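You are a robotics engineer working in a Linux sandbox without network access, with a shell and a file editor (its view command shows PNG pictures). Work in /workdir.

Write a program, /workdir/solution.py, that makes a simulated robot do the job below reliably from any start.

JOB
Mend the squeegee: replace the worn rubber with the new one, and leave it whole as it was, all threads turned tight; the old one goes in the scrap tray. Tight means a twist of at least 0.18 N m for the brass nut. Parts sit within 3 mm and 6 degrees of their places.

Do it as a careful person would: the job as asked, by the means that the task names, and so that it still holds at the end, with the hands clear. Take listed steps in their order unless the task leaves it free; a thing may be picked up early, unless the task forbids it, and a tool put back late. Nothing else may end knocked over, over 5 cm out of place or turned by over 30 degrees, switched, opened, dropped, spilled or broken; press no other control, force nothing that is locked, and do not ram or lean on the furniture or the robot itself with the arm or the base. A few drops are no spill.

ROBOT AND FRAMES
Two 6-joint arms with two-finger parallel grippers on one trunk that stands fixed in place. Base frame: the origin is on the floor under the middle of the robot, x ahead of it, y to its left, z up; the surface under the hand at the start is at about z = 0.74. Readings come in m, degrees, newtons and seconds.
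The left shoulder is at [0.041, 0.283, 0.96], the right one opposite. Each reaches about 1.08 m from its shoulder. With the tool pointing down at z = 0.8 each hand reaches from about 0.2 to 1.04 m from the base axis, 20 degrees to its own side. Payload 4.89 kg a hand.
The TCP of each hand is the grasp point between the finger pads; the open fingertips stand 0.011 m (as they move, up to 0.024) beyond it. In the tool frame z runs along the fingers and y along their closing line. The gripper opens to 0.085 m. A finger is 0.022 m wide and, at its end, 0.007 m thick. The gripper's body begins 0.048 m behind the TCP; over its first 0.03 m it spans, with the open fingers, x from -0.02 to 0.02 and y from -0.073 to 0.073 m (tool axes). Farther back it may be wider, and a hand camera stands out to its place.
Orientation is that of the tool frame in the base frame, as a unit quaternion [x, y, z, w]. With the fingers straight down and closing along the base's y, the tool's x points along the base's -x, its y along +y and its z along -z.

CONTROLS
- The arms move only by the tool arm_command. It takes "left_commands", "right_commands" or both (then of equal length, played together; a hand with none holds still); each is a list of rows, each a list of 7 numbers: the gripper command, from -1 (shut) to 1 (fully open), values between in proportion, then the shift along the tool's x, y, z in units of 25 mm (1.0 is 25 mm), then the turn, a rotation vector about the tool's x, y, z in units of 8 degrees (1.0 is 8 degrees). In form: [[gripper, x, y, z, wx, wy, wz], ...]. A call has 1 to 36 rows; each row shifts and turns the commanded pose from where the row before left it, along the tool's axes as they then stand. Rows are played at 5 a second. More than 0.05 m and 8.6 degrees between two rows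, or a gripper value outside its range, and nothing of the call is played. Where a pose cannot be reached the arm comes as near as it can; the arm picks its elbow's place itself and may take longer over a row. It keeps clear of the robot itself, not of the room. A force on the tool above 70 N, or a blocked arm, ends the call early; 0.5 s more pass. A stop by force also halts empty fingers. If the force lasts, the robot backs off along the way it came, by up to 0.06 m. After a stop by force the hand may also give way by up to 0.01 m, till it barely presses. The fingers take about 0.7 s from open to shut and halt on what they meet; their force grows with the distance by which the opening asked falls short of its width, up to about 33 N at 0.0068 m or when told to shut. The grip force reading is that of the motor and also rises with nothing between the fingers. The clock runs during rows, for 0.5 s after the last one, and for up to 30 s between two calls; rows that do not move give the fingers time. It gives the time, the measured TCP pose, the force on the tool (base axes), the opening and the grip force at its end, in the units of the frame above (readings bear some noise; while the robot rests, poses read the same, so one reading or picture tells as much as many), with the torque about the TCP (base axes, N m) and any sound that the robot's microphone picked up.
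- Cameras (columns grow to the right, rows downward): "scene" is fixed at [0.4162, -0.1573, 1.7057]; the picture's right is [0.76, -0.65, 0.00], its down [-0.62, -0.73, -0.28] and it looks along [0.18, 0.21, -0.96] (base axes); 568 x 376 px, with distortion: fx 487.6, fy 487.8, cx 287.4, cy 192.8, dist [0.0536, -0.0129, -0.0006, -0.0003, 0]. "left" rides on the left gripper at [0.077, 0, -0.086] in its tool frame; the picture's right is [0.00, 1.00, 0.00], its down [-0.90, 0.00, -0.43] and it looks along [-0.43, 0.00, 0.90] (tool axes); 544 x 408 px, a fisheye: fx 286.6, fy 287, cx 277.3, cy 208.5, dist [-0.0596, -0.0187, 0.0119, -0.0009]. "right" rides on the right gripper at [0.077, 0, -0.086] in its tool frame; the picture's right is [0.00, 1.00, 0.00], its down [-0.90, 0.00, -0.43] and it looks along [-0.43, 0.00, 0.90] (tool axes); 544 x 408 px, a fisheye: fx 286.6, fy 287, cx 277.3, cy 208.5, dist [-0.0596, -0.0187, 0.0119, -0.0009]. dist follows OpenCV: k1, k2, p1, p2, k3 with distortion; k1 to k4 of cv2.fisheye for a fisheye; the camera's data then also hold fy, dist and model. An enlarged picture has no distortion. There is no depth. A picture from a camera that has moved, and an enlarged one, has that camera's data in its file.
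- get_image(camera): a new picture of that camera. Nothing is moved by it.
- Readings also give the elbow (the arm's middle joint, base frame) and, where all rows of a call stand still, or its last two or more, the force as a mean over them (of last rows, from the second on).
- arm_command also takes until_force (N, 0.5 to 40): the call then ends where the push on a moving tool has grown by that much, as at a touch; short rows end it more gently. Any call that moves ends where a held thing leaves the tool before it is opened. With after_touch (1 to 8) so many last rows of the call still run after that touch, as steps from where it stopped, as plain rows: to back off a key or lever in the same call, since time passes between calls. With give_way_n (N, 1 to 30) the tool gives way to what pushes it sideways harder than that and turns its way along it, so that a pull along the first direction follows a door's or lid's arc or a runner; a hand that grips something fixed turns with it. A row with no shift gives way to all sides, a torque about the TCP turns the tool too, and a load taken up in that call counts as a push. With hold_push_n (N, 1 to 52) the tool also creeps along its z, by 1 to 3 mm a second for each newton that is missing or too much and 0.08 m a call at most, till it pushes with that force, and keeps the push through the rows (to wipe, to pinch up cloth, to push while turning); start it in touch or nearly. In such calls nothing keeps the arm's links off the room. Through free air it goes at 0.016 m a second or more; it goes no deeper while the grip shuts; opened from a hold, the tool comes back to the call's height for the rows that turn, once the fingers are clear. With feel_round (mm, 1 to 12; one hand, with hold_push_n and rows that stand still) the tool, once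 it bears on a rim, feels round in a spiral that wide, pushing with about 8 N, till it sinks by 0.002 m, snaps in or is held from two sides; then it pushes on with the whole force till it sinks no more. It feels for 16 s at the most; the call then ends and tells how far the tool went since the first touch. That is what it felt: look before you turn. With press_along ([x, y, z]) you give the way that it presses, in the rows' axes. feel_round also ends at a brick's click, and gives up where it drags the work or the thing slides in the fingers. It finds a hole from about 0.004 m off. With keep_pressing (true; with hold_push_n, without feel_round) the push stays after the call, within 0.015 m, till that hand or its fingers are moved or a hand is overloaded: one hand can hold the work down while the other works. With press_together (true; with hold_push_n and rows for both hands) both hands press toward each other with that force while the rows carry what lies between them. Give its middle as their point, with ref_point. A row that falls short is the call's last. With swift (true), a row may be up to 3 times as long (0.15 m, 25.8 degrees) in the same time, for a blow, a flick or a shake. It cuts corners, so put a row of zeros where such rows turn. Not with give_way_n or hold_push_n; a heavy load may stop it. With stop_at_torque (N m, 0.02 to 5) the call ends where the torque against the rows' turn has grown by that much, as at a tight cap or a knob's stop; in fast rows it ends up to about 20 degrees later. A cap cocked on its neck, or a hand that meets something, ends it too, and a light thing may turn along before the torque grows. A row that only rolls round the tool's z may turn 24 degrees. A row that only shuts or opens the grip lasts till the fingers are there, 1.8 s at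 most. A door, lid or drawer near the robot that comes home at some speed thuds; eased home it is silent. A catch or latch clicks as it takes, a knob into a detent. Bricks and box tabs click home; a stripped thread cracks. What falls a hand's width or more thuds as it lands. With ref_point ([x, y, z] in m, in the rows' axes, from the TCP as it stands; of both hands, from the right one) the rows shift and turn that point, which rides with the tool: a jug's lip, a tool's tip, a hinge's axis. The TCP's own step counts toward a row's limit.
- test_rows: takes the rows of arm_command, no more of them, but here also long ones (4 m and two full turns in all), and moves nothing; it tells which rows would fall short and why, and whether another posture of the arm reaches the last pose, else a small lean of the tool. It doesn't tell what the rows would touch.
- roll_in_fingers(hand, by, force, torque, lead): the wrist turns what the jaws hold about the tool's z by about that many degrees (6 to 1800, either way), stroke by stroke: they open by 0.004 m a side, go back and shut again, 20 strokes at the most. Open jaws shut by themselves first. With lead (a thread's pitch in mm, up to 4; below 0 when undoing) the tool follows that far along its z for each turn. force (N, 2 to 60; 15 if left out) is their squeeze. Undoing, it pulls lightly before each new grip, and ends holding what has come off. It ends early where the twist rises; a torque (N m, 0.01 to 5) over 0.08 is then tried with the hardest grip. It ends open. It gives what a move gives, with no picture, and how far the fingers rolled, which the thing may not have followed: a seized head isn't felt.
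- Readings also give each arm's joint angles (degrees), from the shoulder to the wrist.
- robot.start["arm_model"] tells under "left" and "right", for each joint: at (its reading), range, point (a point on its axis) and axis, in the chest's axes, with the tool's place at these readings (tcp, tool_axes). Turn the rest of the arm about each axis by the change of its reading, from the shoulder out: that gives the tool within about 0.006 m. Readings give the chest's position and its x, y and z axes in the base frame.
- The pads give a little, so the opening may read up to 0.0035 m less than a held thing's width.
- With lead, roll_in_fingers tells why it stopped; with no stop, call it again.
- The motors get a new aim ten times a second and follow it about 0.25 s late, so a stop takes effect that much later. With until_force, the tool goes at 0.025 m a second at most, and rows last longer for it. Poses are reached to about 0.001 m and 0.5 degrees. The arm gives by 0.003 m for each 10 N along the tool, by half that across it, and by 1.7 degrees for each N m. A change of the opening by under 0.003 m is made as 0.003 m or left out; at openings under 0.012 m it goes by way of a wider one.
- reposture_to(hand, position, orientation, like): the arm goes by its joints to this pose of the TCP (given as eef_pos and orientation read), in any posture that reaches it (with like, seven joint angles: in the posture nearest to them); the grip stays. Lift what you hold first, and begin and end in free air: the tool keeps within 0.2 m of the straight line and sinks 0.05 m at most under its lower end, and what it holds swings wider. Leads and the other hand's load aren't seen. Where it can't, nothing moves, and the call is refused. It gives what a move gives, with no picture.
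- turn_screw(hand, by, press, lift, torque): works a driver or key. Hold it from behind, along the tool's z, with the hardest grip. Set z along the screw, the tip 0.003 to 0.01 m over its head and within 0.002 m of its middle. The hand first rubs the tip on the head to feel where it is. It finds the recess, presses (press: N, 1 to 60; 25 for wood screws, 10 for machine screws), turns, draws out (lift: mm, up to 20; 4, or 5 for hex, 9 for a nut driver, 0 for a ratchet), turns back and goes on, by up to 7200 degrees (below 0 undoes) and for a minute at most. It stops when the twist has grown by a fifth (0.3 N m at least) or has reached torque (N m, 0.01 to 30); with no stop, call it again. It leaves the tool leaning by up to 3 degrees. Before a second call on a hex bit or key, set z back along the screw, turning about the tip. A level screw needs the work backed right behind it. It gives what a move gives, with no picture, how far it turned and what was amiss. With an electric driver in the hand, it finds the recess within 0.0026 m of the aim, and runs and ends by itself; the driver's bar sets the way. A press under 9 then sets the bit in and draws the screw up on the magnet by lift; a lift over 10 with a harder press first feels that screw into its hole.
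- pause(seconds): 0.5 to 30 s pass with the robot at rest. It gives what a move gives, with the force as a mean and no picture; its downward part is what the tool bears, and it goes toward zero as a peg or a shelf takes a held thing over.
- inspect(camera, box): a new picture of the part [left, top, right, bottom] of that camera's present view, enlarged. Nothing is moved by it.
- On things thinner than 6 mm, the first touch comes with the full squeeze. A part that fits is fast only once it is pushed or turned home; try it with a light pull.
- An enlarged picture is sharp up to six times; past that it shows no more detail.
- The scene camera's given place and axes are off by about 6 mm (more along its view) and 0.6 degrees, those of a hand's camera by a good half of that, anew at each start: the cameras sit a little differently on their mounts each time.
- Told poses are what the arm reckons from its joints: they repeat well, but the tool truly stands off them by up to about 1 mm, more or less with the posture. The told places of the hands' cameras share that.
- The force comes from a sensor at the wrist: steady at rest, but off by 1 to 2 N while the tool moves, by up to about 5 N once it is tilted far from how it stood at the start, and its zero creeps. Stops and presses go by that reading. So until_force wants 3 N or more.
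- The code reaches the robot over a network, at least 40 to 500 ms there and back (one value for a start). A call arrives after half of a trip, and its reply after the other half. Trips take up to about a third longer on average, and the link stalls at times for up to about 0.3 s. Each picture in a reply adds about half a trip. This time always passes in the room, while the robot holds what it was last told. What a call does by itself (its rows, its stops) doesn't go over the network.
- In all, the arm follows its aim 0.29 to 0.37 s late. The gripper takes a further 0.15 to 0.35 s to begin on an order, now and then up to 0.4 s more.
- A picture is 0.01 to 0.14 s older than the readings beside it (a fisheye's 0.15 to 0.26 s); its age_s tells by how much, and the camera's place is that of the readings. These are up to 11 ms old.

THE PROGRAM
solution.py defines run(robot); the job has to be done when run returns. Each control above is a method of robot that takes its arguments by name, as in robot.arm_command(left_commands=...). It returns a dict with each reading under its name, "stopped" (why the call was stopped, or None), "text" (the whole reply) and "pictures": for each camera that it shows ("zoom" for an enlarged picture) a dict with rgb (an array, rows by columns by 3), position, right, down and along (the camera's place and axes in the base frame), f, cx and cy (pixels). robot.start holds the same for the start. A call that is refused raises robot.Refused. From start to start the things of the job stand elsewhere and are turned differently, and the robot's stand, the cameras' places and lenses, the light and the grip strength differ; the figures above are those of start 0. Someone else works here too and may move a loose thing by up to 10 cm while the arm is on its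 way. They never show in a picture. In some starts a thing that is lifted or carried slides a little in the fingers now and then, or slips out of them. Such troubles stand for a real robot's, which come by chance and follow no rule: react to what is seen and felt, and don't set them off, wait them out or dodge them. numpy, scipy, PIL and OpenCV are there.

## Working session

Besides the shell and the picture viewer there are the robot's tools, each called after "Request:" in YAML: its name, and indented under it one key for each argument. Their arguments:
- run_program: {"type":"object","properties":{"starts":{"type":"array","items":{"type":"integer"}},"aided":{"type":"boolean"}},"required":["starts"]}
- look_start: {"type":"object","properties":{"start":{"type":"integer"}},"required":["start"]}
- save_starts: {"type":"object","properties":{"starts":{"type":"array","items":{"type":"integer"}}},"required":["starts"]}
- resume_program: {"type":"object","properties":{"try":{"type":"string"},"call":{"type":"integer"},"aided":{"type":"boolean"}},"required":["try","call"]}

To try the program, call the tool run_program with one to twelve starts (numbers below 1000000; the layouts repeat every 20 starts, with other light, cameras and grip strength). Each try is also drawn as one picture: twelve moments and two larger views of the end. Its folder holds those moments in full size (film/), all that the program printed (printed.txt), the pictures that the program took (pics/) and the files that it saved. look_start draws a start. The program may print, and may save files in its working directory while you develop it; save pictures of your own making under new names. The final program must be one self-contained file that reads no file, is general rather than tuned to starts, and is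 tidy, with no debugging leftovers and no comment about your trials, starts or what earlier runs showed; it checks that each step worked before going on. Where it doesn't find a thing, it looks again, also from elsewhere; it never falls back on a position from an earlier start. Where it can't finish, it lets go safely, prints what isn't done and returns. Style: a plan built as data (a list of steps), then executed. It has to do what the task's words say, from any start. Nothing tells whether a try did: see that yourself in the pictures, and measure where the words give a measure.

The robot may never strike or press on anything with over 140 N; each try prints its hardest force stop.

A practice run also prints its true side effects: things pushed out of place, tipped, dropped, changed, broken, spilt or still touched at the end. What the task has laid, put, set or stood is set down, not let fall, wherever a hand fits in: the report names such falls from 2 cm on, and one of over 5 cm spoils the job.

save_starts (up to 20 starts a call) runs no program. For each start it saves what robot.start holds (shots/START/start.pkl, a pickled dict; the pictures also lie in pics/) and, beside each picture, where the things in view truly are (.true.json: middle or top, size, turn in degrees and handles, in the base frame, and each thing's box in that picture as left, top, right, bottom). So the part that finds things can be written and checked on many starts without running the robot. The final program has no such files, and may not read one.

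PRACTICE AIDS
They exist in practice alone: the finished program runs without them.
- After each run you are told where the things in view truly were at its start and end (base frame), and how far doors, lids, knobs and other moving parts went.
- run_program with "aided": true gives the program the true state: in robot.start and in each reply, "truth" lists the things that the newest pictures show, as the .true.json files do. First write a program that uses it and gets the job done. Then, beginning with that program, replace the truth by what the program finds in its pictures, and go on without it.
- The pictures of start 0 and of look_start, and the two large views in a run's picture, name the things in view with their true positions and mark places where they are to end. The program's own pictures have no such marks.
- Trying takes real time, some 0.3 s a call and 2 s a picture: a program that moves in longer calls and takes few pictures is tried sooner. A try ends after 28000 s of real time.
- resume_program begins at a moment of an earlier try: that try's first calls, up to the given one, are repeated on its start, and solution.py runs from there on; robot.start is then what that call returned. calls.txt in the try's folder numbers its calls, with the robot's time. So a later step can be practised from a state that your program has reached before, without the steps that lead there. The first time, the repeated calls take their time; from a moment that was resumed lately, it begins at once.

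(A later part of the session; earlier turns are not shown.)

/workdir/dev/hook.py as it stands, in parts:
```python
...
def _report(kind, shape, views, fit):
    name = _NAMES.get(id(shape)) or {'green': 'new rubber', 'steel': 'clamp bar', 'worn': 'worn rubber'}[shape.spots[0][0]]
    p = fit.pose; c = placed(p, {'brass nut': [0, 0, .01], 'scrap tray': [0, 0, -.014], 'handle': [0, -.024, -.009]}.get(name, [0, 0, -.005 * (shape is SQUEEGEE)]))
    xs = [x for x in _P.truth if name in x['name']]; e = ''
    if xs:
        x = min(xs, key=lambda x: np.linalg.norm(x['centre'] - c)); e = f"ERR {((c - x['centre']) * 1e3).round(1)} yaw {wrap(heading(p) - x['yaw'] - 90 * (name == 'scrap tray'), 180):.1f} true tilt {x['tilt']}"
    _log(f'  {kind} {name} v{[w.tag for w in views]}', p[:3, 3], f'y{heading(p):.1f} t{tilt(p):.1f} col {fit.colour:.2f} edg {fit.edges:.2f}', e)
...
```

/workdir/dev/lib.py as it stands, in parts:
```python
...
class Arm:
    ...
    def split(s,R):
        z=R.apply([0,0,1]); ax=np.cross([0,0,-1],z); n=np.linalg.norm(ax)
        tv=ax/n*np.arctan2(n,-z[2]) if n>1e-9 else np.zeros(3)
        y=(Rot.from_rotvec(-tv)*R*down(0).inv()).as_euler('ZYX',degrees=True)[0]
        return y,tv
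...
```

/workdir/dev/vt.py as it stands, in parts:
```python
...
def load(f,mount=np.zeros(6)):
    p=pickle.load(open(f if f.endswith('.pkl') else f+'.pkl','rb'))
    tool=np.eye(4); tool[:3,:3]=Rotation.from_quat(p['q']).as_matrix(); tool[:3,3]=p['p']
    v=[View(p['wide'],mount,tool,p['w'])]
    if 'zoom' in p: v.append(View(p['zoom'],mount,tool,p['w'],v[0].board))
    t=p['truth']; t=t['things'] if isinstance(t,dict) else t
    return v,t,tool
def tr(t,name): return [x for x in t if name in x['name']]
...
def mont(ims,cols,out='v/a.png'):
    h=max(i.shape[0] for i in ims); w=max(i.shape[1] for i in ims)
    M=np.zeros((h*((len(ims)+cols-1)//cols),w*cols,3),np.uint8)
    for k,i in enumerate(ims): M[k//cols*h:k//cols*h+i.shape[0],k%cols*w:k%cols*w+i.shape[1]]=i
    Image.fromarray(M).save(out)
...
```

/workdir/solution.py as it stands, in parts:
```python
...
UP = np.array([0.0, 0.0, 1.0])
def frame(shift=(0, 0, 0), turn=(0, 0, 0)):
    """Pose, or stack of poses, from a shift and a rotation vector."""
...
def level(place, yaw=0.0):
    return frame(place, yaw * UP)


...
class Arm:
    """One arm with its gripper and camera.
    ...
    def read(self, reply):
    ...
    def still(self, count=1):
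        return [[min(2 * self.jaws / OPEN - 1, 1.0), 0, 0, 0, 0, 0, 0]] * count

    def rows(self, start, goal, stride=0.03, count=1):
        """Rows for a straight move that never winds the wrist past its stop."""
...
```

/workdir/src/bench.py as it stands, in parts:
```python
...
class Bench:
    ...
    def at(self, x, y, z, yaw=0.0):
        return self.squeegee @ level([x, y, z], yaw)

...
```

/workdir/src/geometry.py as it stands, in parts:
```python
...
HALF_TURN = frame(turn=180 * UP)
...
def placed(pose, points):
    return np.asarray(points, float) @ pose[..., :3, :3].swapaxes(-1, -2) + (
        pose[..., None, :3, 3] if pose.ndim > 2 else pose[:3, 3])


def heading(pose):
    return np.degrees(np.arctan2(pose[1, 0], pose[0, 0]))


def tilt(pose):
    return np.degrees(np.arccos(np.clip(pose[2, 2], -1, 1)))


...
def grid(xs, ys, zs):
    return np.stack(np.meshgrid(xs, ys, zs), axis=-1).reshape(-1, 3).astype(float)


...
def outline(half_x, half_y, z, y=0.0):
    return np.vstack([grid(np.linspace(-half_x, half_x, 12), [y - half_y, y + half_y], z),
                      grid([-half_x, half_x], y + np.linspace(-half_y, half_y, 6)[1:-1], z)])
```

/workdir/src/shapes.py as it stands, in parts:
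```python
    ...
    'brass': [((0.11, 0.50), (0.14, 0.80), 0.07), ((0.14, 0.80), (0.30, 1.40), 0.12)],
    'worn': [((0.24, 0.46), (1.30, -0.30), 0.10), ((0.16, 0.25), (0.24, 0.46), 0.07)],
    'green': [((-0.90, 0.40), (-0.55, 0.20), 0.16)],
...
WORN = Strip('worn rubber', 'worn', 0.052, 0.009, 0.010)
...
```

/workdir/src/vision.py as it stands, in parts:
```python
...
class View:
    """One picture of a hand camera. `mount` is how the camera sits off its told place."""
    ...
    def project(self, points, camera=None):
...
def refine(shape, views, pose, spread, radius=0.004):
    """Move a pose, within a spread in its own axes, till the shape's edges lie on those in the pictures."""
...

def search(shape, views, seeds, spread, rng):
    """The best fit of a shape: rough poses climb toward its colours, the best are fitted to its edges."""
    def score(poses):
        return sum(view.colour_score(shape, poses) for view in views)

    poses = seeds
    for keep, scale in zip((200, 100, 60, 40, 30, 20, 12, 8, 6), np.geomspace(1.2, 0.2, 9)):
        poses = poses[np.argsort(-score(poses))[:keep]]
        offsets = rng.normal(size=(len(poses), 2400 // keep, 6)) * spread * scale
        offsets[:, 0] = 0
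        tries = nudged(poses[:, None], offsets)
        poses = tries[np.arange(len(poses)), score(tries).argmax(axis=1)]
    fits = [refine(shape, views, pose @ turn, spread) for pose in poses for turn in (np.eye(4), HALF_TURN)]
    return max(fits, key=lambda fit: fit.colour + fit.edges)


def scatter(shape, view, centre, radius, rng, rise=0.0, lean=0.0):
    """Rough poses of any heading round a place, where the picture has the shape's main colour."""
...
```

```bash
cd /workdir; cat dev/lib.py | head -130; sed -n '/== take nut 3 off/,/== lift the/p' runs/011_start2/log.txt | cut -c1-190 | sed 's/stopped in row \([0-9]*\)/STOP\1/; s/true tilt/tt/' | tail -62
```

```text
import numpy as np, cv2, json
from scipy.spatial.transform import Rotation as Rot
np.set_printoptions(precision=4,suppress=True,linewidth=200)
def log(*a):
    with open('log.txt','a') as f: print(*a,file=f)
def down(yaw_deg=0.0, lean=0.0):
    return (Rot.from_euler('z', yaw_deg, degrees=True) * Rot.from_quat([0,1,0,0]) * Rot.from_euler('y', lean, degrees=True))
def reach(w): return float(np.interp(w,[0,.014,.03,.04,.052,.065,.0853],[.0246,.0249,.0239,.023,.0211,.0184,.0113]))
def G(w): return float(np.clip(w/0.085*2-1,-1,1))
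class Arm:
    def __init__(s, robot, side):
        s.robot=robot; s.side=side; s.take(robot.start)
        s.grip=G(s.width)
        if robot.start[side+'_finger_force']>10: s.grip=-1.0
    def take(s, r):
        s.r=r
        s.p=np.array(r[s.side+'_eef_pos']); s.R=Rot.from_quat(r[s.side+'_orientation'])
        s.width=r[s.side+'_width']; s.f=np.array(r[s.side+'_ft_force']); s.t=np.array(r[s.side+'_ft_torque'])
        return r
    @property
    def yaw(s): return (s.R*down(0).inv()).as_euler('ZYX',degrees=True)[0]
    def split(s,R):
        z=R.apply([0,0,1]); ax=np.cross([0,0,-1],z); n=np.linalg.norm(ax)
        tv=ax/n*np.arctan2(n,-z[2]) if n>1e-9 else np.zeros(3)
        y=(Rot.from_rotvec(-tv)*R*down(0).inv()).as_euler('ZYX',degrees=True)[0]
        return y,tv
    def rows(s,p,R,step=0.03,turn=8,n=1):
        p0=s.p;R0=s.R; p=np.array(p,float)
        y0,t0=s.split(R0); y1,t1=s.split(R)
        n=int(max(n,np.ceil(np.linalg.norm(p-p0)/step),np.ceil(np.hypot(y1-y0,np.degrees(np.linalg.norm(t1-t0)))/turn)))
        Rs=[Rot.from_rotvec(t0+(t1-t0)*i/n)*down(y0+(y1-y0)*i/n) for i in range(n+1)]
        out=[[s.grip,*(Rs[i].inv().apply((p-p0)/n)/0.025),*((Rs[i].inv()*Rs[i+1]).as_rotvec(degrees=True)/8)] for i in range(n)]
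        return [[float(x) for x in r] for r in out]
    def cmd(s,rows,**k):
        r=s.take(s.robot.arm_command(**{s.side+'_commands':rows},**k)); s.grip=rows[-1][0]
        return r
    def still(s,n=2,w=None): return [[s.grip if w is None else G(w),0,0,0,0,0,0]]*n
    def move(s,p,R=None,step=0.03,rest=0,**k):
        R=s.R if R is None else R
        rows=s.rows(p,R,step)+s.still(rest)
        for i in range(0,len(rows),36):
            r=s.cmd(rows[i:i+36],**k)
            if r['stopped']: break
        return r
    def exact(s,p,R,tol=.0003):
        s.move(p,R,rest=1)
        for _ in range(3):
            if np.linalg.norm(s.p-p)<tol: break
            s.move(p,R,rest=1)
    def by(s,d,**k): return s.move(s.p+np.array(d),**k)
    def jaws(s,w,n=1): return s.cmd(s.still(n,w))
    def rollrows(s,deg,dz=0,g=None,per=22.5):
        n=int(np.ceil(abs(deg)/per))
        return [[s.grip if g is None else g,0,0,-dz/n/.025,0,0,-deg/n/8]]*n
    def roll(s,deg,dz=0,per=22.5,rest=0,**k):
        return s.cmd(s.rollrows(deg,dz,per=per)+s.still(rest),**k)
    def show(s,tag=''):
        e=(s.R*down(0).inv()).as_euler('ZYX',degrees=True)
        log(s.side[0],tag,'t',s.r['time_s'],'p',s.p,'e',e.round(1),'w',s.width,'gf',s.r[s.side+'_finger_force'],'f',s.f,'tq',s.t,'STOP '+s.r['stopped'][:70] if s.r['stopped'] else '', [l for l in s.r['text'].split('\n') if not l.startswith(('left','right','chest','time','stopped'))] or '')
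    def pic(s,tag,at=None,size=.06):
        import pickle
        r=s.robot.get_image(camera=s.side); c=r['pictures'][s.side]
        out={'wide':c,'truth':r.get('truth'),'p':s.p,'q':s.R.as_quat(),'w':s.width,'side':s.side}
        if at is not None:
            d=np.array(at)-c['position']; x,y,z=d@c['right'],d@c['down'],d@c['along']
            rr=np.hypot(x,y); th=np.arctan2(rr,z); u=c['cx']+c['f']*th*x/rr; v=c['cy']+c['f']*th*y/rr; h=c['f']*size/2/np.linalg.norm(d)
            out['zoom']=s.robot.inspect(camera=s.side,box=[int(max(0,u-h)),int(max(0,v-h)),int(min(544,u+h)),int(min(408,v+h))])['pictures']['zoom']
        pickle.dump(out,open(f'{tag}.pkl','wb'))
        return things(r)
def things(r):
    t=r.get('truth') or []
    return t['things'] if isinstance(t,dict) else t
def find(t,name): return [x for x in t if name in x['name']]
def truth(robot,cam='right',names=('nut',),y=None):
    t=things(robot.get_image(camera=cam))
    log('   ',[(x['name'],x.get('centre'),x['yaw'],x.get('tilt')) for x in t if any(n in x['name'] for n in names) and (y is None or abs(x['centre'][1]-y)<.03)])
    return t
def both(L,R,pl,pr,Rl=None,Rr=None,step=.01,rest=0,**k):
    Rl=Rl or L.R; Rr=Rr or R.R
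    n=max(len(L.rows(pl,Rl,step)),len(R.rows(pr,Rr,step)))
    r=L.robot.arm_command(left_commands=L.rows(pl,Rl,step,n=n)+L.still(rest),right_commands=R.rows(pr,Rr,step,n=n)+R.still(rest),**k)
    L.take(r);R.take(r); return r
def both_by(L,R,dl,dr,**k): return both(L,R,L.p+dl,R.p+dr,**k)
   .178 455s l n3 [0.7209 0.024  0.8086] y1.5 t0.3 w 0.0443 f [-0.4, 0.0, 0.3] tz 0.02   
   .179 456s l n3 [0.7223 0.0247 0.8083] y1.9 t0.5 w 0.0443 f [-0.4, 0.0, 0.3] tz 0.02   
   .180 458s l n4 [0.7218 0.0254 0.8085] y69.1 t0.1 w 0.0139 f [-2.2, 3.5, 0.5] tz -0.02   
   .181 462s l n10 [0.7224 0.024  0.8094] y-111.0 t0.4 w 0.044 f [-0.5, 0.0, 0.4] tz 0.01   
   .182 465s l n9 [0.7228 0.0259 0.8097] y69.6 t0.1 w 0.0139 f [0.5, 6.1, 0.2] tz -0.01   
   .183 469s l n10 [0.7219 0.023  0.8097] y-111.1 t0.1 w 0.044 f [-0.3, -0.4, 0.1] tz 0.01   
   .184 472s l n9 [0.722  0.0268 0.8104] y69.5 t0.4 w 0.0139 f [-2.5, 10.9, 1.7] tz -0.03   
   .185 476s l n10 [0.7223 0.0207 0.8091] y-110.9 t0.8 w 0.044 f [-0.5, 0.8, -0.1] tz 0.0   
   .186 479s l n9 [0.7219 0.0242 0.8095] y69.5 t0.2 w 0.0139 f [-3.5, 9.7, 0.4] tz -0.02   
   .187 483s l n10 [0.7225 0.0209 0.8106] y-111.1 t0.4 w 0.044 f [-0.2, -0.9, -0.1] tz 0.01   
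   .188 486s l n9 [0.7216 0.0197 0.811 ] y69.1 t0.8 w 0.0139 f [-3.9, -3.9, -0.1] tz 0.01   
   .189 490s l n10 [0.7233 0.0265 0.811 ] y-111.4 t0.4 w 0.044 f [-0.4, -0.1, 0.2] tz 0.0   
   .190 493s l n9 [0.7233 0.026  0.8115] y27.7 t0.2 w 0.0 f [-0.4, -0.7, -0.4] tz 0.02  STOP8 (left hand): the held thing left the tool; the commanded p 
!! FAILED Failed('the left hand was stopped: STOP8 (left hand): the held thing left the tool; the commanded pose is now the measured one')
== let go (call 190, 493s)
   .191 494s l n1 [0.7227 0.027  0.812 ] y27.5 t0.3 w 0.0121 f [-2.1, 2.0, 0.7] tz 0.01   
   .192 496s l n4 [0.7231 0.0257 0.8466] y27.5 t0.4 w 0.0121 f [-0.7, -0.6, -0.4] tz 0.0   
== take nut 3 off (call 192, 496s)
   .193 501s l n19 [0.7286 0.0347 0.85  ] y-90.1 t0.3 w 0.044 f [0.0, -0.6, 0.4] tz 0.01   
  search brass nut v[19] [0.7378 0.0179 0.7845] y-131.2 t0.0 col 0.75 edg 0.97 ERR [-0.2 -0.1 -0.5] yaw 0.8 tt 0
   .196 504s l n10 [0.7381 0.0181 0.8399] y-131.2 t0.2 w 0.044 f [0.0, -0.4, 0.3] tz 0.02   
   .197 506s l n3 [0.7377 0.0171 0.8399] y-131.2 t0.2 w 0.044 f [0.1, 0.0, 0.3] tz 0.01   
   .198 507s l n3 [0.7381 0.0183 0.8398] y-131.2 t0.4 w 0.044 f [-0.3, -0.4, 0.1] tz 0.0   
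   .199 509s l n3 [0.7379 0.0182 0.8395] y-131.2 t0.5 w 0.044 f [0.2, 0.1, 0.2] tz 0.01   
   .200 511s l n10 [0.7373 0.0184 0.8118] y-131.2 t0.3 w 0.044 f [-0.7, -0.2, 0.2] tz 0.01 {'until_force': 4}  
   .201 513s l n3 [0.7371 0.0174 0.8117] y-131.2 t0.3 w 0.044 f [-0.6, -0.3, -0.3] tz 0.01   
   .202 514s l n3 [0.7384 0.0181 0.8119] y-131.2 t0.3 w 0.044 f [-0.3, -0.3, 0.3] tz 0.01   
   .203 516s l n3 [0.7384 0.0181 0.8118] y-131.2 t0.3 w 0.044 f [-0.2, -0.4, 0.6] tz 0.0   
   .204 519s l n10 [0.7377 0.0175 0.8123] y30.0 t0.2 w 0.0 f [-0.2, 0.2, 0.1] tz 0.02  STOP9 (left hand): the held thing left the tool; the commanded p 
!! FAILED Failed('the left hand was stopped: STOP9 (left hand): the held thing left the tool; the commanded pose is now the measured one')
== let go (call 204, 519s)
   .205 520s l n1 [0.7388 0.0167 0.8128] y29.9 t0.1 w 0.0121 f [2.2, -2.5, 0.2] tz 0.0   
   .206 522s l n4 [0.7377 0.0177 0.8473] y29.9 t0.2 w 0.0121 f [-0.1, 0.1, -0.5] tz 0.0   
== take nut 3 off (call 206, 522s)
   .207 526s l n19 [0.7285 0.0345 0.8496] y-89.7 t0.1 w 0.044 f [-0.3, -0.1, -0.3] tz 0.02   
  search brass nut v[20] [0.7223 0.0245 0.7826] y-130.9 t0.0 col 0.51 edg 0.99 ERR [ 0.3 -1.5 -2.4] yaw 0.1 tt 0
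   .210 530s l n10 [0.723  0.0245 0.8379] y-131.1 t0.3 w 0.044 f [-0.1, -0.2, -0.4] tz 0.02   
   .211 531s l n3 [0.7221 0.0247 0.8382] y-131.1 t0.4 w 0.044 f [0.3, -0.1, 0.5] tz 0.02   
   .212 533s l n3 [0.722  0.0245 0.8381] y-131.1 t0.3 w 0.044 f [0.1, -0.9, -0.3] tz 0.01   
   .213 534s l n3 [0.7229 0.0243 0.8381] y-130.6 t0.3 w 0.044 f [-0.2, -0.6, 0.3] tz 0.02   
   .214 537s l n10 [0.7213 0.0246 0.8094] y-131.1 t0.4 w 0.044 f [0.1, -0.3, 0.1] tz 0.03 {'until_force': 4}  
   .215 538s l n3 [0.7223 0.0243 0.8106] y-131.1 t0.2 w 0.044 f [-0.1, -0.4, 0.3] tz 0.01   
   .216 540s l n3 [0.7224 0.0248 0.8097] y-131.1 t0.2 w 0.044 f [-0.1, -0.1, 0.4] tz 0.01   
   .217 541s l n3 [0.7224 0.0247 0.8097] y-130.6 t0.5 w 0.044 f [0.2, -0.4, -0.3] tz 0.02   
   .218 545s l n10 [0.7226 0.0251 0.8106] y69.0 t0.7 w 0.0139 f [0.0, -0.4, -0.2] tz 0.0   
   .219 548s l n10 [0.722  0.0242 0.8105] y-111.1 t0.3 w 0.044 f [-0.9, -0.6, -0.5] tz 0.0   
   .220 551s l n9 [0.7223 0.0245 0.8109] y69.4 t0.1 w 0.0139 f [0.3, 0.8, -0.3] tz 0.01   
   .221 554s l n10 [0.7223 0.0244 0.8111] y-111.0 t0.2 w 0.044 f [0.2, 0.0, 0.1] tz 0.01   
   .222 558s l n9 [0.7227 0.0239 0.8122] y69.5 t0.2 w 0.0139 f [0.4, -0.9, -0.5] tz 0.01   
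   .223 561s l n10 [0.722  0.025  0.8114] y-110.7 t0.1 w 0.044 f [0.1, 0.1, -0.2] tz 0.01   
   .224 564s l n9 [0.722  0.0247 0.8116] y69.1 t0.1 w 0.0139 f [-0.8, -2.4, 0.4] tz 0.01   
   .225 566s l n3 [0.7222 0.0247 0.8147] y69.1 t0.1 w 0.0139 f [-0.7, -0.3, -0.2] tz 0.02   
   .226 567s l n1 [0.7222 0.0247 0.8146] y69.1 t0.1 w 0.0139 f [-1.1, -0.3, -0.4] tz 0.02   
   .227 568s l n3 [0.7221 0.0254 0.8263] y69.1 t0.1 w 0.0139 f [-0.5, 0.0, -0.4] tz 0.0 {'until_force': 12}  
   .228 571s l n9 [0.6208 0.0346 0.8263] y90.0 t0.1 w 0.0139 f [-0.2, -0.1, -0.3] tz 0.0   
   .229 574s l n15 [0.6207 0.0345 0.783 ] y90.0 t0.1 w 0.0139 f [0.0, -0.2, 0.1] tz 0.01 {'until_force': 4}  
   .230 577s l n13 [0.6209 0.0346 0.7788] y90.0 t0.1 w 0.0139 f [0.2, -0.8, 0.2] tz 0.02 {'until_force': 3} STOP8 (left hand): the force on the tool changed by as much as w 
   .231 578s l n1 [0.6205 0.0346 0.7789] y90.0 t0.3 w 0.0257 f [-1.7, -0.4, 0.8] tz 0.01   
   .232 580s l n4 [0.6207 0.0343 0.8143] y90.0 t0.4 w 0.026 f [-0.1, 0.4, 0.0] tz 0.0   
   .233 586s l n28 [0.621  0.0344 0.8231] y-90.0 t0.5 w 0.044 f [-0.2, -0.3, -0.3] tz 0.01   
  search brass nut v[21] [0.6211 0.0342 0.7495] y94.3 t0.0 col 0.99 edg 1.00 ERR [ 0.1 -0.8 -2.5] yaw 0.3 tt 0
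== lift the clamp bar and the worn rubber off (call 235, 586s)
```

```bash
cd /workdir; cat > dev/e4.py <<'EOF'

np.set_printoptions(precision=2, suppress=True, linewidth=200)
def run(robot):
    a = Arm(robot, 'right'); aim = [a.pose.copy()]
    out = open('log.txt', 'w')
    def go(goal, tag, stride=.03, rest=2):
        r = robot.arm_command(right_commands=a.rows(aim[0], goal, stride) + a.still(rest)); a.read(r); aim[0] = goal
        show(tag, r)
    def show(tag, r):
        e = np.linalg.inv(aim[0]) @ a.pose
        print(tag, 'err', (a.place - aim[0][:3, 3]) * 1e3, Rotation.from_matrix(e[:3, :3]).as_rotvec(degrees=True), r['right_joint angles'], file=out)
    P = level([.65, -.02, .86], -90)
    go(P, 'first')
    r = robot.pause(seconds=2); a.read(r); show('pause', r)
    go(P, 'same')
    for ax in range(3):
        d = np.eye(3)[ax] * .0002
        for s in [1] * 5 + [-1] * 5:
            go(frame(s * d) @ aim[0], f'ax{ax} {s:+d}')
    for k in range(2):
        for d in ([.03, 0, 0], [-.03, 0, 0], [0, .03, 0], [0, -.03, 0], [0, 0, .03], [0, 0, -.03]):
            for stride in ((.03,) if k == 0 else (.003,)):
                go(frame(d) @ P, 'away'); go(P, f'from {d} {stride}', stride)
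    for t in (90, 180, 90, 0, 90, 180, 0):
        go(P @ frame(turn=t * UP), f'yaw {t}')
    out.close()
EOF
cat src/{head,geometry,shapes,vision,arm}.py dev/e4.py > solution.py
```

```text
(no output)
```

Request:
run_program:
  starts: [0]

```text
start 0: the program ran to its end; ended at 132 s after 64 calls; force stops 0; side effects: none; picture: runs/012_start0/film.png
truly, at the start (base frame, m): new rubber middle [0.631, -0.255, 0.764], turned 0.0 degrees; clamp bar middle [0.629, -0.04, 0.774], turned -90.0 degrees; brass nut middle [0.629, 0.035, 0.789], turned -90.0 degrees; brass nut middle [0.629, -0.04, 0.789], turned -90.0 degrees; brass nut middle [0.629, -0.115, 0.789], turned -90.0 degrees; worn rubber middle [0.639, -0.04, 0.764], turned -90.0 degrees; scrap top [0.631, 0.2, 0.756], turned -90.0 degrees; scrap tray middle [0.631, 0.2, 0.766], turned -90.0 degrees; squeegee handle middle [0.605, -0.04, 0.77], turned -90.0 degrees; number two stencil middle [0.396, 0.35, 0.748], turned -94.0 degrees; mending board middle [0.631, -0.04, 0.752], turned -90.0 degrees; letter a stencil middle [0.636, 0.49, 0.748], turned -178.0 degrees
truly, at the end (base frame, m): new rubber middle [0.631, -0.255, 0.764], turned 0.0 degrees; clamp bar middle [0.629, -0.04, 0.774], turned -90.0 degrees; brass nut middle [0.629, 0.035, 0.789], turned -90.0 degrees; brass nut middle [0.629, -0.04, 0.789], turned -90.0 degrees; brass nut middle [0.629, -0.115, 0.789], turned -90.0 degrees; worn rubber middle [0.639, -0.04, 0.764], turned -90.0 degrees; scrap top [0.631, 0.2, 0.756], turned -90.0 degrees; squeegee handle middle [0.605, -0.04, 0.77], turned -90.0 degrees; mending board middle [0.631, -0.04, 0.752], turned -90.0 degrees; scrap tray middle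 [0.631, 0.2, 0.766], turned -90.0 degrees; squeegee leaflet middle [0.899, 0.012, 0.873], turned -89.0 degrees; number two stencil middle [0.396, 0.35, 0.748], turned -94.0 degrees; letter a stencil middle [0.636, 0.49, 0.748], turned -178.0 degrees
```

```bash
cd /workdir; cat runs/012_start0/log.txt
```

```text
first err [-0.3  0.  -0.1] [ 0.08  0.24 -0.  ] [23.2, 37.6, 0.0, 82.3, 120.0, 89.8, 113.3]
pause err [-0.3  0.  -0.1] [ 0.08  0.24 -0.  ] [23.3, 37.6, 0.0, 82.3, 120.0, 89.8, 113.3]
same err [-0.3  0.  -0.1] [ 0.08  0.24 -0.  ] [23.3, 37.6, 0.0, 82.3, 120.0, 89.8, 113.3]
ax0 +1 err [-0.5  0.  -0.1] [ 0.08  0.24 -0.  ] [23.3, 37.6, 0.0, 82.3, 120.0, 89.8, 113.3]
ax0 +1 err [-0.7  0.  -0.1] [ 0.08  0.24 -0.  ] [23.3, 37.6, 0.0, 82.3, 120.0, 89.8, 113.3]
ax0 +1 err [-0.9  0.  -0.1] [ 0.08  0.24 -0.  ] [23.3, 37.6, 0.0, 82.3, 120.0, 89.8, 113.3]
ax0 +1 err [0.  0.1 0. ] [ 0.08  0.24 -0.  ] [23.2, 37.7, 0.0, 82.1, 119.9, 89.8, 113.3]
ax0 +1 err [-0.2  0.1  0. ] [ 0.08  0.24 -0.  ] [23.2, 37.7, 0.0, 82.1, 119.9, 89.8, 113.3]
ax0 -1 err [0.  0.1 0.1] [ 0.08  0.24 -0.  ] [23.2, 37.7, 0.0, 82.1, 119.9, 89.8, 113.3]
ax0 -1 err [0.2 0.1 0.1] [ 0.08  0.24 -0.  ] [23.2, 37.7, 0.0, 82.1, 119.9, 89.8, 113.3]
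ax0 -1 err [0.4 0.1 0.1] [ 0.08  0.24 -0.  ] [23.2, 37.7, 0.0, 82.1, 119.9, 89.8, 113.3]
ax0 -1 err [-0.3 -0.7  0. ] [ 0.08  0.24 -0.  ] [23.2, 37.6, 0.0, 82.3, 120.0, 89.8, 113.2]
ax0 -1 err [-0.1 -0.7 -0.1] [ 0.08  0.24 -0.  ] [23.2, 37.6, 0.0, 82.3, 120.0, 89.8, 113.2]
ax1 +1 err [-0.7 -0.3  0.1] [ 0.08  0.24 -0.  ] [23.3, 37.5, 0.0, 82.4, 120.0, 89.8, 113.3]
ax1 +1 err [-0.7 -0.5  0. ] [ 0.08  0.24 -0.  ] [23.3, 37.5, 0.0, 82.4, 120.0, 89.8, 113.3]
ax1 +1 err [-0.2 -0.2  0. ] [ 0.08  0.24 -0.  ] [23.3, 37.6, 0.0, 82.2, 119.9, 89.8, 113.3]
ax1 +1 err [-0.2 -0.4  0. ] [ 0.08  0.24 -0.  ] [23.3, 37.6, 0.0, 82.2, 119.9, 89.8, 113.3]
ax1 +1 err [-0.2 -0.6  0.1] [ 0.08  0.24 -0.  ] [23.3, 37.6, 0.0, 82.2, 119.9, 89.8, 113.3]
ax1 -1 err [-0.2 -0.4  0.1] [ 0.08  0.24 -0.  ] [23.3, 37.6, 0.0, 82.2, 119.9, 89.8, 113.3]
ax1 -1 err [-0.2 -0.2  0. ] [ 0.08  0.24 -0.  ] [23.3, 37.6, 0.0, 82.2, 119.9, 89.8, 113.3]
ax1 -1 err [-0.2  0.   0.1] [ 0.08  0.24 -0.  ] [23.3, 37.6, 0.0, 82.2, 119.9, 89.8, 113.3]
ax1 -1 err [-0.2  0.2  0.1] [ 0.08  0.24 -0.  ] [23.3, 37.6, 0.0, 82.2, 119.9, 89.8, 113.3]
ax1 -1 err [-0.2  0.4  0.1] [ 0.08  0.24 -0.  ] [23.3, 37.6, 0.0, 82.2, 119.9, 89.8, 113.3]
ax2 +1 err [-0.2  0.4 -0.1] [ 0.08  0.24 -0.  ] [23.3, 37.6, 0.0, 82.2, 119.9, 89.8, 113.3]
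ax2 +1 err [-0.2  0.4 -0.3] [ 0.08  0.24 -0.  ] [23.3, 37.6, 0.0, 82.2, 119.9, 89.8, 113.3]
ax2 +1 err [-0.9 -0.2  0.4] [ 0.08  0.24 -0.  ] [23.3, 37.4, 0.0, 82.3, 119.9, 89.8, 113.3]
ax2 +1 err [-0.9 -0.2  0.1] [ 0.08  0.24 -0.  ] [23.3, 37.4, 0.0, 82.3, 119.9, 89.8, 113.3]
ax2 +1 err [-0.9 -0.2  0. ] [ 0.08  0.24 -0.  ] [23.3, 37.4, 0.0, 82.3, 119.9, 89.8, 113.3]
ax2 -1 err [-0.9 -0.2  0.2] [ 0.08  0.24 -0.  ] [23.3, 37.4, 0.0, 82.3, 119.9, 89.8, 113.3]
ax2 -1 err [-0.9 -0.2  0.4] [ 0.08  0.24 -0.  ] [23.3, 37.4, 0.0, 82.3, 119.9, 89.8, 113.3]
ax2 -1 err [-0.9 -0.2  0.5] [ 0.08  0.24 -0.  ] [23.3, 37.4, 0.0, 82.3, 119.9, 89.8, 113.3]
ax2 -1 err [-0.7 -0.2 -0.2] [ 0.08  0.24 -0.  ] [23.3, 37.5, 0.0, 82.4, 120.0, 89.8, 113.3]
ax2 -1 err [-0.7 -0.2  0.1] [ 0.08  0.24 -0.  ] [23.3, 37.5, 0.0, 82.4, 120.0, 89.8, 113.3]
away err [-0.4  0.   0.3] [ 0.08  0.24 -0.  ] [22.3, 40.6, 0.0, 76.8, 117.5, 89.8, 112.3]
from [0.03, 0, 0] 0.03 err [-0.3 -0.6 -0.1] [ 0.08  0.24 -0.  ] [23.2, 37.5, 0.0, 82.4, 120.0, 89.8, 113.2]
away err [0.1 0.1 0. ] [ 0.08  0.24 -0.  ] [24.3, 34.7, 0.0, 87.3, 122.2, 89.8, 114.3]
from [-0.03, 0, 0] 0.03 err [-0.8 -0.2 -0.4] [ 0.08  0.24 -0.  ] [23.3, 37.5, 0.0, 82.4, 120.1, 89.8, 113.3]
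away err [-0.5 -0.3  0.3] [ 0.08  0.24 -0.  ] [25.4, 39.6, 0.0, 78.6, 118.4, 89.9, 115.5]
from [0, 0.03, 0] 0.03 err [0.3 0.  0. ] [ 0.08  0.24 -0.  ] [23.2, 37.6, 0.0, 82.2, 120.0, 89.8, 113.3]
away err [-0.2 -0.4  0. ] [ 0.08  0.24 -0.  ] [20.9, 35.6, 0.0, 85.7, 121.5, 89.8, 111.0]
from [0, -0.03, 0] 0.03 err [-0.3 -0.5  0.2] [ 0.08  0.24 -0.  ] [23.2, 37.6, 0.0, 82.3, 120.0, 89.8, 113.3]
away err [-0.6 -0.3  0.3] [ 0.08  0.24 -0.  ] [23.3, 35.6, 0.0, 80.7, 116.4, 89.8, 113.3]
from [0, 0, 0.03] 0.03 err [-0.3  0.2  0.3] [ 0.08  0.24 -0.  ] [23.3, 37.5, 0.0, 82.3, 120.0, 89.8, 113.3]
away err [-0.1  0.1  0. ] [ 0.08  0.24 -0.  ] [23.3, 39.7, 0.0, 83.5, 123.4, 89.8, 113.3]
from [0, 0, -0.03] 0.03 err [-0.2  0.3 -0.1] [ 0.08  0.24 -0.  ] [23.3, 37.6, 0.0, 82.2, 120.0, 89.8, 113.3]
away err [-0.5 -0.6  0.4] [ 0.08  0.24 -0.  ] [22.3, 40.6, 0.0, 76.9, 117.6, 89.8, 112.3]
from [0.03, 0, 0] 0.003 err [ 0.2 -0.4  0.1] [ 0.08  0.24 -0.  ] [23.2, 37.6, 0.0, 82.2, 120.0, 89.8, 113.2]
away err [ 0.3 -0.5  0.4] [ 0.08  0.24 -0.  ] [24.2, 34.6, 0.0, 87.3, 122.1, 89.8, 114.3]
from [-0.03, 0, 0] 0.003 err [-0.8  0.  -0.1] [ 0.08  0.24 -0.  ] [23.3, 37.5, 0.0, 82.4, 120.0, 89.8, 113.3]
away err [-0.3  0.   0.1] [ 0.   -0.   -0.16] [25.5, 39.7, 0.0, 78.4, 118.2, 90.0, 115.6]
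from [0, 0.03, 0] 0.003 err [-0.1 -0.1  0.2] [ 0.    0.16 -0.16] [23.3, 37.6, 0.0, 82.1, 119.8, 90.0, 113.3]
away err [-0.2 -0.5  0.1] [ 0.    0.16 -0.16] [21.0, 35.6, 0.0, 85.6, 121.3, 90.0, 111.0]
from [0, -0.03, 0] 0.003 err [-0.6 -0.4  0.2] [ 0.    0.16 -0.16] [23.3, 37.6, 0.0, 82.2, 119.8, 90.0, 113.3]
away err [-0.3 -0.2  0. ] [ 0.    0.16 -0.16] [23.3, 35.7, 0.0, 80.6, 116.3, 90.0, 113.3]
from [0, 0, 0.03] 0.003 err [-0.3 -0.2  0.3] [ 0.    0.16 -0.16] [23.3, 37.6, 0.0, 82.2, 119.8, 90.0, 113.3]
away err [-0.5 -0.1  0.6] [ 0.    0.16 -0.16] [23.3, 39.7, 0.0, 83.5, 123.2, 90.0, 113.3]
from [0, 0, -0.03] 0.003 err [-0.8 -0.1  0.2] [ 0.    0.16 -0.16] [23.3, 37.6, 0.0, 82.3, 119.9, 90.0, 113.3]
yaw 90 err [-1.   0.   0.1] [ 0.   -0.   -0.11] [23.3, 37.6, 0.0, 82.3, 119.9, 90.0, 23.4]
yaw 180 err [-0.7 -0.2  0.3] [ 0.16 -0.    0.16] [23.3, 37.6, 0.0, 82.2, 119.7, 89.9, -66.9]
yaw 90 err [-0.8 -0.1  0.2] [ 0.11 -0.11  0.11] [23.3, 37.5, 0.0, 82.3, 120.0, 90.0, 23.2]
yaw 0 err [-0.8 -0.1  0.2] [ 0.   -0.   -0.16] [23.3, 37.6, 0.0, 82.3, 119.9, 90.0, 113.4]
yaw 90 err [-0.9  0.   0.1] [ 0.11 -0.11 -0.11] [23.3, 37.5, 0.0, 82.4, 120.0, 90.0, 23.4]
yaw 180 err [-0.5 -0.4  0.6] [ 0.08 -0.08 -0.  ] [23.2, 37.6, 0.0, 82.2, 119.7, 89.9, -66.8]
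yaw 0 err [-0.6 -0.4  0.5] [ 0.08 -0.08 -0.16] [23.3, 37.6, 0.0, 82.2, 119.8, 90.1, 113.6]
```

```bash
cd /workdir; cat >> dev/vt.py <<'EOF'
def loadv(run, n):
    p=pickle.load(open(f'/workdir/runs/{run}/v{n:03d}.pkl','rb')); out=[]
    for l in p['views']:
        l=dict(l,rgb=cv2.imdecode(l['rgb'],1)); out.append(View(l,p['mount'],p['tool'],p['w'],out[0].board if out else p['board']))
    return out,p
EOF
cat > dev/sv.py <<'EOF'
# sv.py cols run:n[+k] ...   montage of logged views
exec(open('/workdir/dev/vt.py').read())
ims=[]
for a in sys.argv[2:]:
    run,n=a.split(':'); k=int(n.split('+')[1] or 1) if '+' in n else 0
    p=pickle.load(open(f'/workdir/runs/{run}/v{int(n.split("+")[0]):03d}.pkl','rb'))
    im=cv2.imdecode(p['views'][k]['rgb'],1); s=min(544/im.shape[1],408/im.shape[0]); im=cv2.resize(im,None,fx=s,fy=s,interpolation=cv2.INTER_AREA)
    cv2.putText(im,a,(3,14),0,.45,(255,255,0),1); ims.append(im)
mont(ims,int(sys.argv[1]))
EOF
python dev/sv.py 3 011_start2:19 011_start2:19+ 011_start2:20 011_start1:36 011_start1:37 011_start1:38; python - <<'EOF'
import pickle
for n in (17,18,19,20,21):
    p=pickle.load(open(f'/workdir/runs/011_start2/v{n:03d}.pkl','rb'))
    print(n,[(x['name'][:9],x['centre'],x['yaw'],x['tilt']) for x in p['truth'] if 'nut' in x['name'] or 'bar' in x['name']])
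EOF
sed -n '/== take nut 3 off/,/== lift the/p' runs/011_start2/log.txt | cut -c1-150 | head -45 | cut -d' ' -f4- | grep -v ' n3 \| n10 '
```

```text
17 [('clamp bar', [0.733, 0.112, 0.774], -90.0, 0), ('brass nut', [0.622, 0.19, 0.762], 73.0, 0), ('brass nut', [0.621, 0.11, 0.762], -112.0, 0), ('brass nut', [0.732, 0.037, 0.789], -90.0, 0)]
18 [('clamp bar', [0.723, 0.1, 0.774], -91.0, 0), ('brass nut', [0.616, 0.182, 0.762], 72.0, 0), ('brass nut', [0.614, 0.102, 0.762], -113.0, 0), ('brass nut', [0.722, 0.025, 0.794], -178.0, 0)]
19 [('clamp bar', [0.737, 0.094, 0.774], -89.0, 0), ('brass nut', [0.625, 0.171, 0.762], 74.0, 0), ('brass nut', [0.625, 0.091, 0.762], -111.0, 0), ('brass nut', [0.738, 0.018, 0.795], -132.0, 0)]
20 [('clamp bar', [0.722, 0.1, 0.774], -90.0, 0), ('brass nut', [0.615, 0.179, 0.762], 73.0, 0), ('brass nut', [0.614, 0.099, 0.762], -112.0, 0), ('brass nut', [0.722, 0.026, 0.795], -131.0, 0)]
21 [('clamp bar', [0.722, 0.1, 0.774], -90.0, 0), ('brass nut', [0.615, 0.179, 0.762], 73.0, 0), ('brass nut', [0.614, 0.099, 0.762], -112.0, 0), ('brass nut', [0.621, 0.035, 0.762], -86.0, 0)]
3 off (call 136, 348s)
.137 351s l n8 [0.7287 0.0341 0.8489] y-90.1 t0.1 w 0.0443 f [-0.6, -0.9, -0.1] tz 0.01   
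brass nut v[17] [0.7325 0.0343 0.7736] y-90.6 t0.0 col 0.89 edg 0.99 ERR [ 0.5 -2.7 -5.4] yaw -0.6 true tilt 0
.140 354s l n5 [0.7323 0.0342 0.8338] y-90.6 t0.4 w 0.0443 f [0.1, -0.5, 0.7] tz 0.0   
.148 368s l n8 [0.732  0.0371 0.8055] y70.0 t0.8 w 0.0133 f [-4.9, 9.5, 2.0] tz -0.05   
.150 375s l n9 [0.7326 0.0348 0.8066] y70.2 t0.4 w 0.0133 f [-3.4, 12.0, 2.2] tz -0.05   
.152 382s l n9 [0.7326 0.033  0.8065] y69.8 t0.1 w 0.0133 f [-2.5, 9.7, -0.4] tz -0.03   
.154 389s l n9 [0.7324 0.0322 0.8075] y70.2 t0.6 w 0.0133 f [-2.8, 4.1, -0.1] tz -0.03   
.156 396s l n9 [0.732  0.0322 0.808 ] y70.0 t0.2 w 0.0133 f [-2.0, -2.3, 0.7] tz -0.02   
.158 403s l n9 [0.732  0.0323 0.8086] y70.2 t0.2 w 0.0133 f [-2.9, -4.3, 0.2] tz -0.03   
.160 410s l n9 [0.7319 0.0315 0.8093] y70.3 t0.4 w 0.0133 f [-2.9, -11.5, 0.0] tz -0.02   
.162 417s l n9 [0.7335 0.0354 0.8091] y70.5 t0.2 w 0.0133 f [1.2, -7.6, 0.0] tz -0.04   
.164 424s l n9 [0.7351 0.04   0.8107] y70.4 t1.1 w 0.0133 f [5.9, 6.9, -0.1] tz -0.01   
.166 431s l n9 [0.7297 0.0332 0.8093] y69.9 t0.4 w 0.0229 f [-2.4, 7.9, 0.1] tz -0.11   
nut is not between the fingers')
(call 166, 431s)
.167 432s l n1 [0.7299 0.0333 0.809 ] y70.1 t0.6 w 0.0353 f [-0.5, -0.2, -0.4] tz 0.01   
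.168 434s l n4 [0.7301 0.0311 0.8454] y70.0 t0.3 w 0.0353 f [-0.2, -0.1, -0.2] tz 0.01   
3 off (call 168, 434s)
.169 440s l n25 [0.7288 0.0343 0.85  ] y-90.0 t0.1 w 0.0443 f [-0.4, -0.2, -0.2] tz 0.01   
brass nut v[18] [0.7218 0.0244 0.7815] y-178.4 t0.0 col 0.79 edg 0.98 ERR [-0.2 -0.6 -2.5] yaw -0.4 true tilt 0
.172 445s l n16 [0.7218 0.0245 0.8366] y1.5 t0.1 w 0.0443 f [0.0, 0.1, 0.4] tz 0.01   
```

View /workdir/v/a.png

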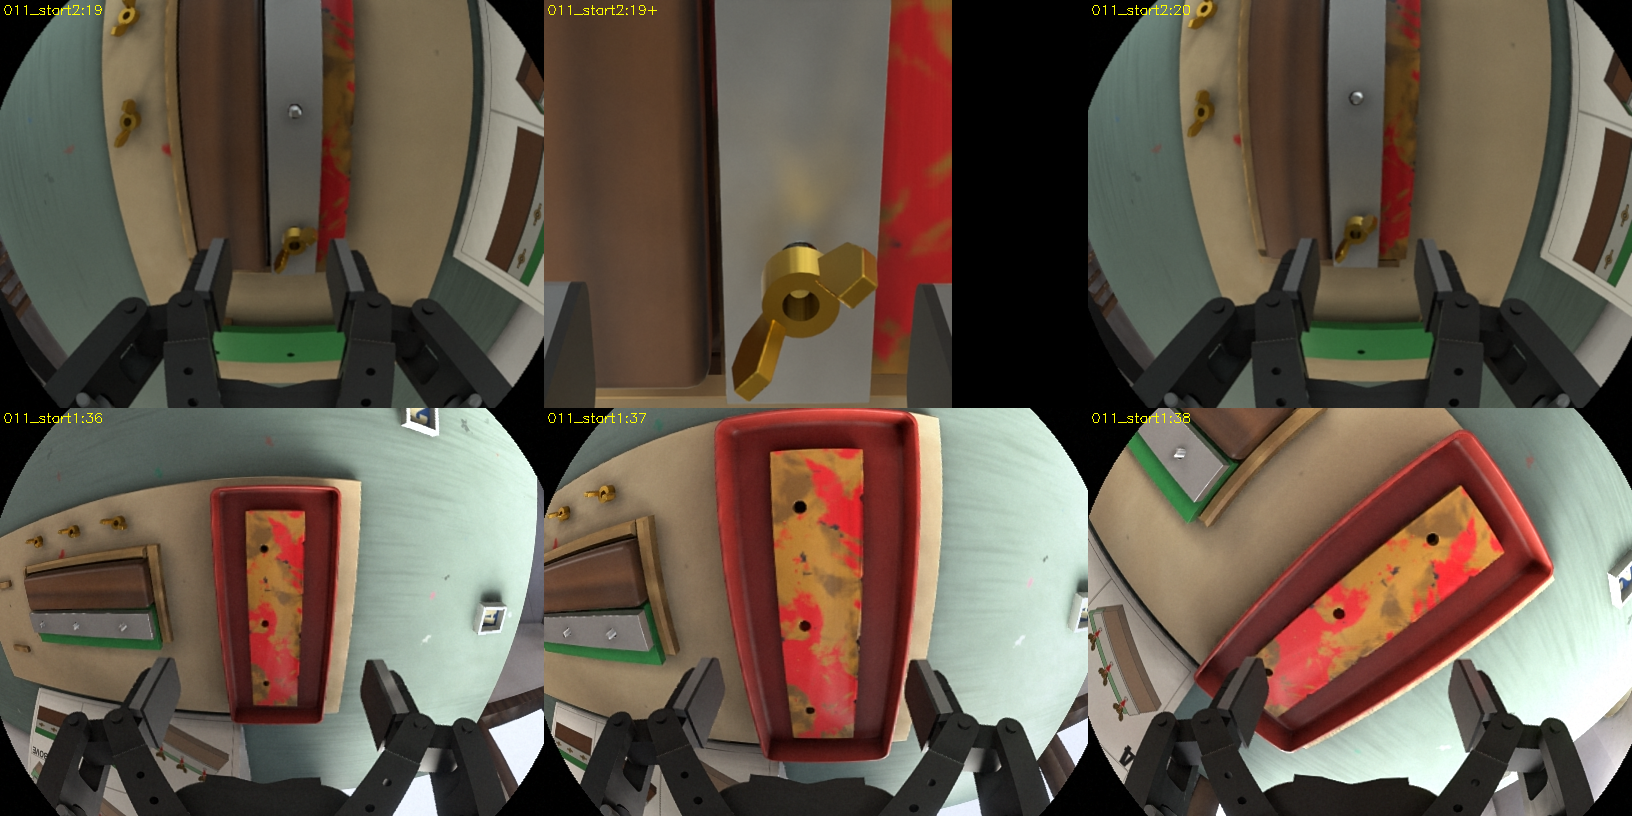

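```bash
cd /workdir; cat > dev/t10.py <<'EOF'
exec(open('/workdir/dev/vt.py').read())
im=np.full((600,1000,3),255,np.uint8)
def pt(c): return (int((c[0]+.2)*500),int(600-(c[1]+.5)*400))
for run,n in (('011_start1',36),('011_start1',37),('011_start1',38),('011_start1',33)):
    (v,),p=loadv(run,n); t=tr(p['truth'],'scrap tray')[0]; T=level(t['centre'],t['yaw']+90)
    w=tr(p['truth'],'worn')
    sets=[(placed(T,grid(np.linspace(-.11,.11,60),[-.04,-.035,.035,.04],-.01)),(0,0,255)),(placed(T,outline(.127,.051,.014)),(0,200,0))]
    if n!=33: sets.append((placed(level(w[0]['centre'],w[0]['yaw']),grid(np.linspace(-.105,.105,80),np.linspace(-.022,.022,12),.0045)),(255,0,0)))
    for P,c in sets:
        u=v.project(P); ok=v.at(v.clear,u); ch=v.at(v.chroma,u)[ok]; print(n,c,np.median(v.at(v.image,u)[ok],axis=0))
        for x in ch: cv2.circle(im,pt(x),1,c,-1)
for x in np.arange(0,1.8,.2): cv2.putText(im,f'{x:.1f}',pt((x,-.45)),0,.4,(0,0,0))
for y in np.arange(-.4,1,.2): cv2.putText(im,f'{y:.1f}',pt((-.19,y)),0,.4,(0,0,0))
Image.fromarray(im).save('v/a.png')
EOF
python dev/t10.py
```

```text
36 (0, 0, 255) [74.9542 30.9762 29.0178]
36 (0, 200, 0) [96.8918 33.2268 29.9615]
36 (255, 0, 0) [160.1825  74.7159  48.4577]
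37 (0, 0, 255) [90.5313 36.7859 33.2219]
37 (0, 200, 0) [127.1947  48.9077  42.3311]
37 (255, 0, 0) [179.5238  86.2935  53.7829]
38 (0, 0, 255) [104.1749  46.6185  43.2587]
38 (0, 200, 0) [122.4056  43.0124  40.2507]
38 (255, 0, 0) [209.2339 106.7882  67.3585]
33 (0, 0, 255) [120.7465  44.9553  41.0501]
33 (0, 200, 0) [124.0873  44.751   40.7891]
```

View /workdir/v/a.png

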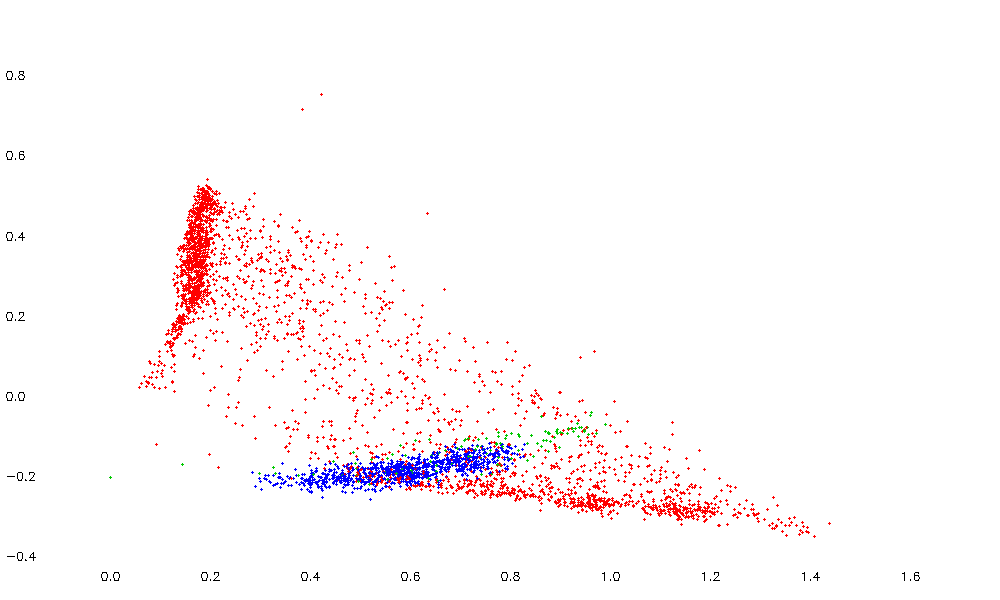

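```bash
cd /workdir; python - <<'EOF'
import re
s=open('src/shapes.py').read()
s=s.replace("'worn': [((0.24, 0.46), (1.30, -0.30), 0.10), ((0.16, 0.25), (0.24, 0.46), 0.07)],","'worn': [((0.22, 0.46), (1.30, -0.30), 0.09), ((0.16, 0.25), (0.22, 0.46), 0.07),\n             ((0.80, -0.26), (1.30, -0.30), 0.05)],")
open('src/shapes.py','w').write(s)
s=open('src/vision.py').read()
s=s.replace("""    fits = [refine(shape, views, pose @ turn, spread) for pose in poses for turn in (np.eye(4), HALF_TURN)]
    return max(fits, key=lambda fit: fit.colour + fit.edges)
""","""    fit = best_fit(shape, views, [pose @ turn for pose in poses for turn in (np.eye(4), HALF_TURN)], spread)
    return best_fit(shape, views, fit.pose @ frame(grid(np.arange(-3, 4) * spread[0], 0, 0)), spread)
""")
s=s.replace('''def search(shape''','''def best_fit(shape, views, poses, spread, radius=0.004):
    return max((refine(shape, views, pose, spread, radius) for pose in poses), key=lambda fit: fit.colour + fit.edges)


def search(shape''')
open('src/vision.py','w').write(s)
EOF
cat > dev/t11.py <<'EOF'
exec(open('/workdir/dev/vt.py').read())
for ns in ((36,),(36,37),(37,38),(38,39),(42,),(42,43),(43,44),(44,45),(34,),(34,35)):
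    vs=[]
    for n in ns: v,p=loadv('011_start1',n); vs+=v
    w=tr(p['truth'],'worn')[0]; c=np.array(w['centre']); t0=time.time()
    seeds=scatter(WORN.shape,vs[-1],np.array([c[0],c[1],.7565]),.04,rng,.04,9)
    f=search(WORN.shape,vs,seeds,WORN.spread,rng)
    print(ns,((f.pose[:3,3]-c)*1e3).round(1),round(heading(f.pose),1),round(tilt(f.pose),1),round(f.colour,2),round(f.edges,2),round(time.time()-t0,2))
EOF
python dev/t11.py
```

```text
(36,) [ 0.2  0.3 -0.1] -0.5 1.2 0.63 0.6 0.72
(36, 37) [-10.4   0.1   1.4] 179.4 7.1 0.67 0.55 1.13
(37, 38) [0.3 0.1 1.2] 179.4 0.7 0.55 0.55 1.21
(38, 39) [0.2 0.4 0.6] -0.6 0.2 0.54 0.66 1.15
(42,) [-28.5  -0.2  -2.2] 178.1 13.7 0.63 0.48 0.73
(42, 43) [-9.7  0.3  0.6] 179.3 5.7 0.67 0.49 1.02
(43, 44) [-9.9  0.4  0.4] 179.4 0.2 0.64 0.46 1.12
(44, 45) [0.1 0.1 0.8] -0.5 0.5 0.5 0.68 1.1
(34,) [-0.5  0.7 -0.1] -90.3 2.4 0.82 0.62 0.66
(34, 35) [-0.7  0.5  0.9] -90.1 0.2 0.83 0.71 1.13
```

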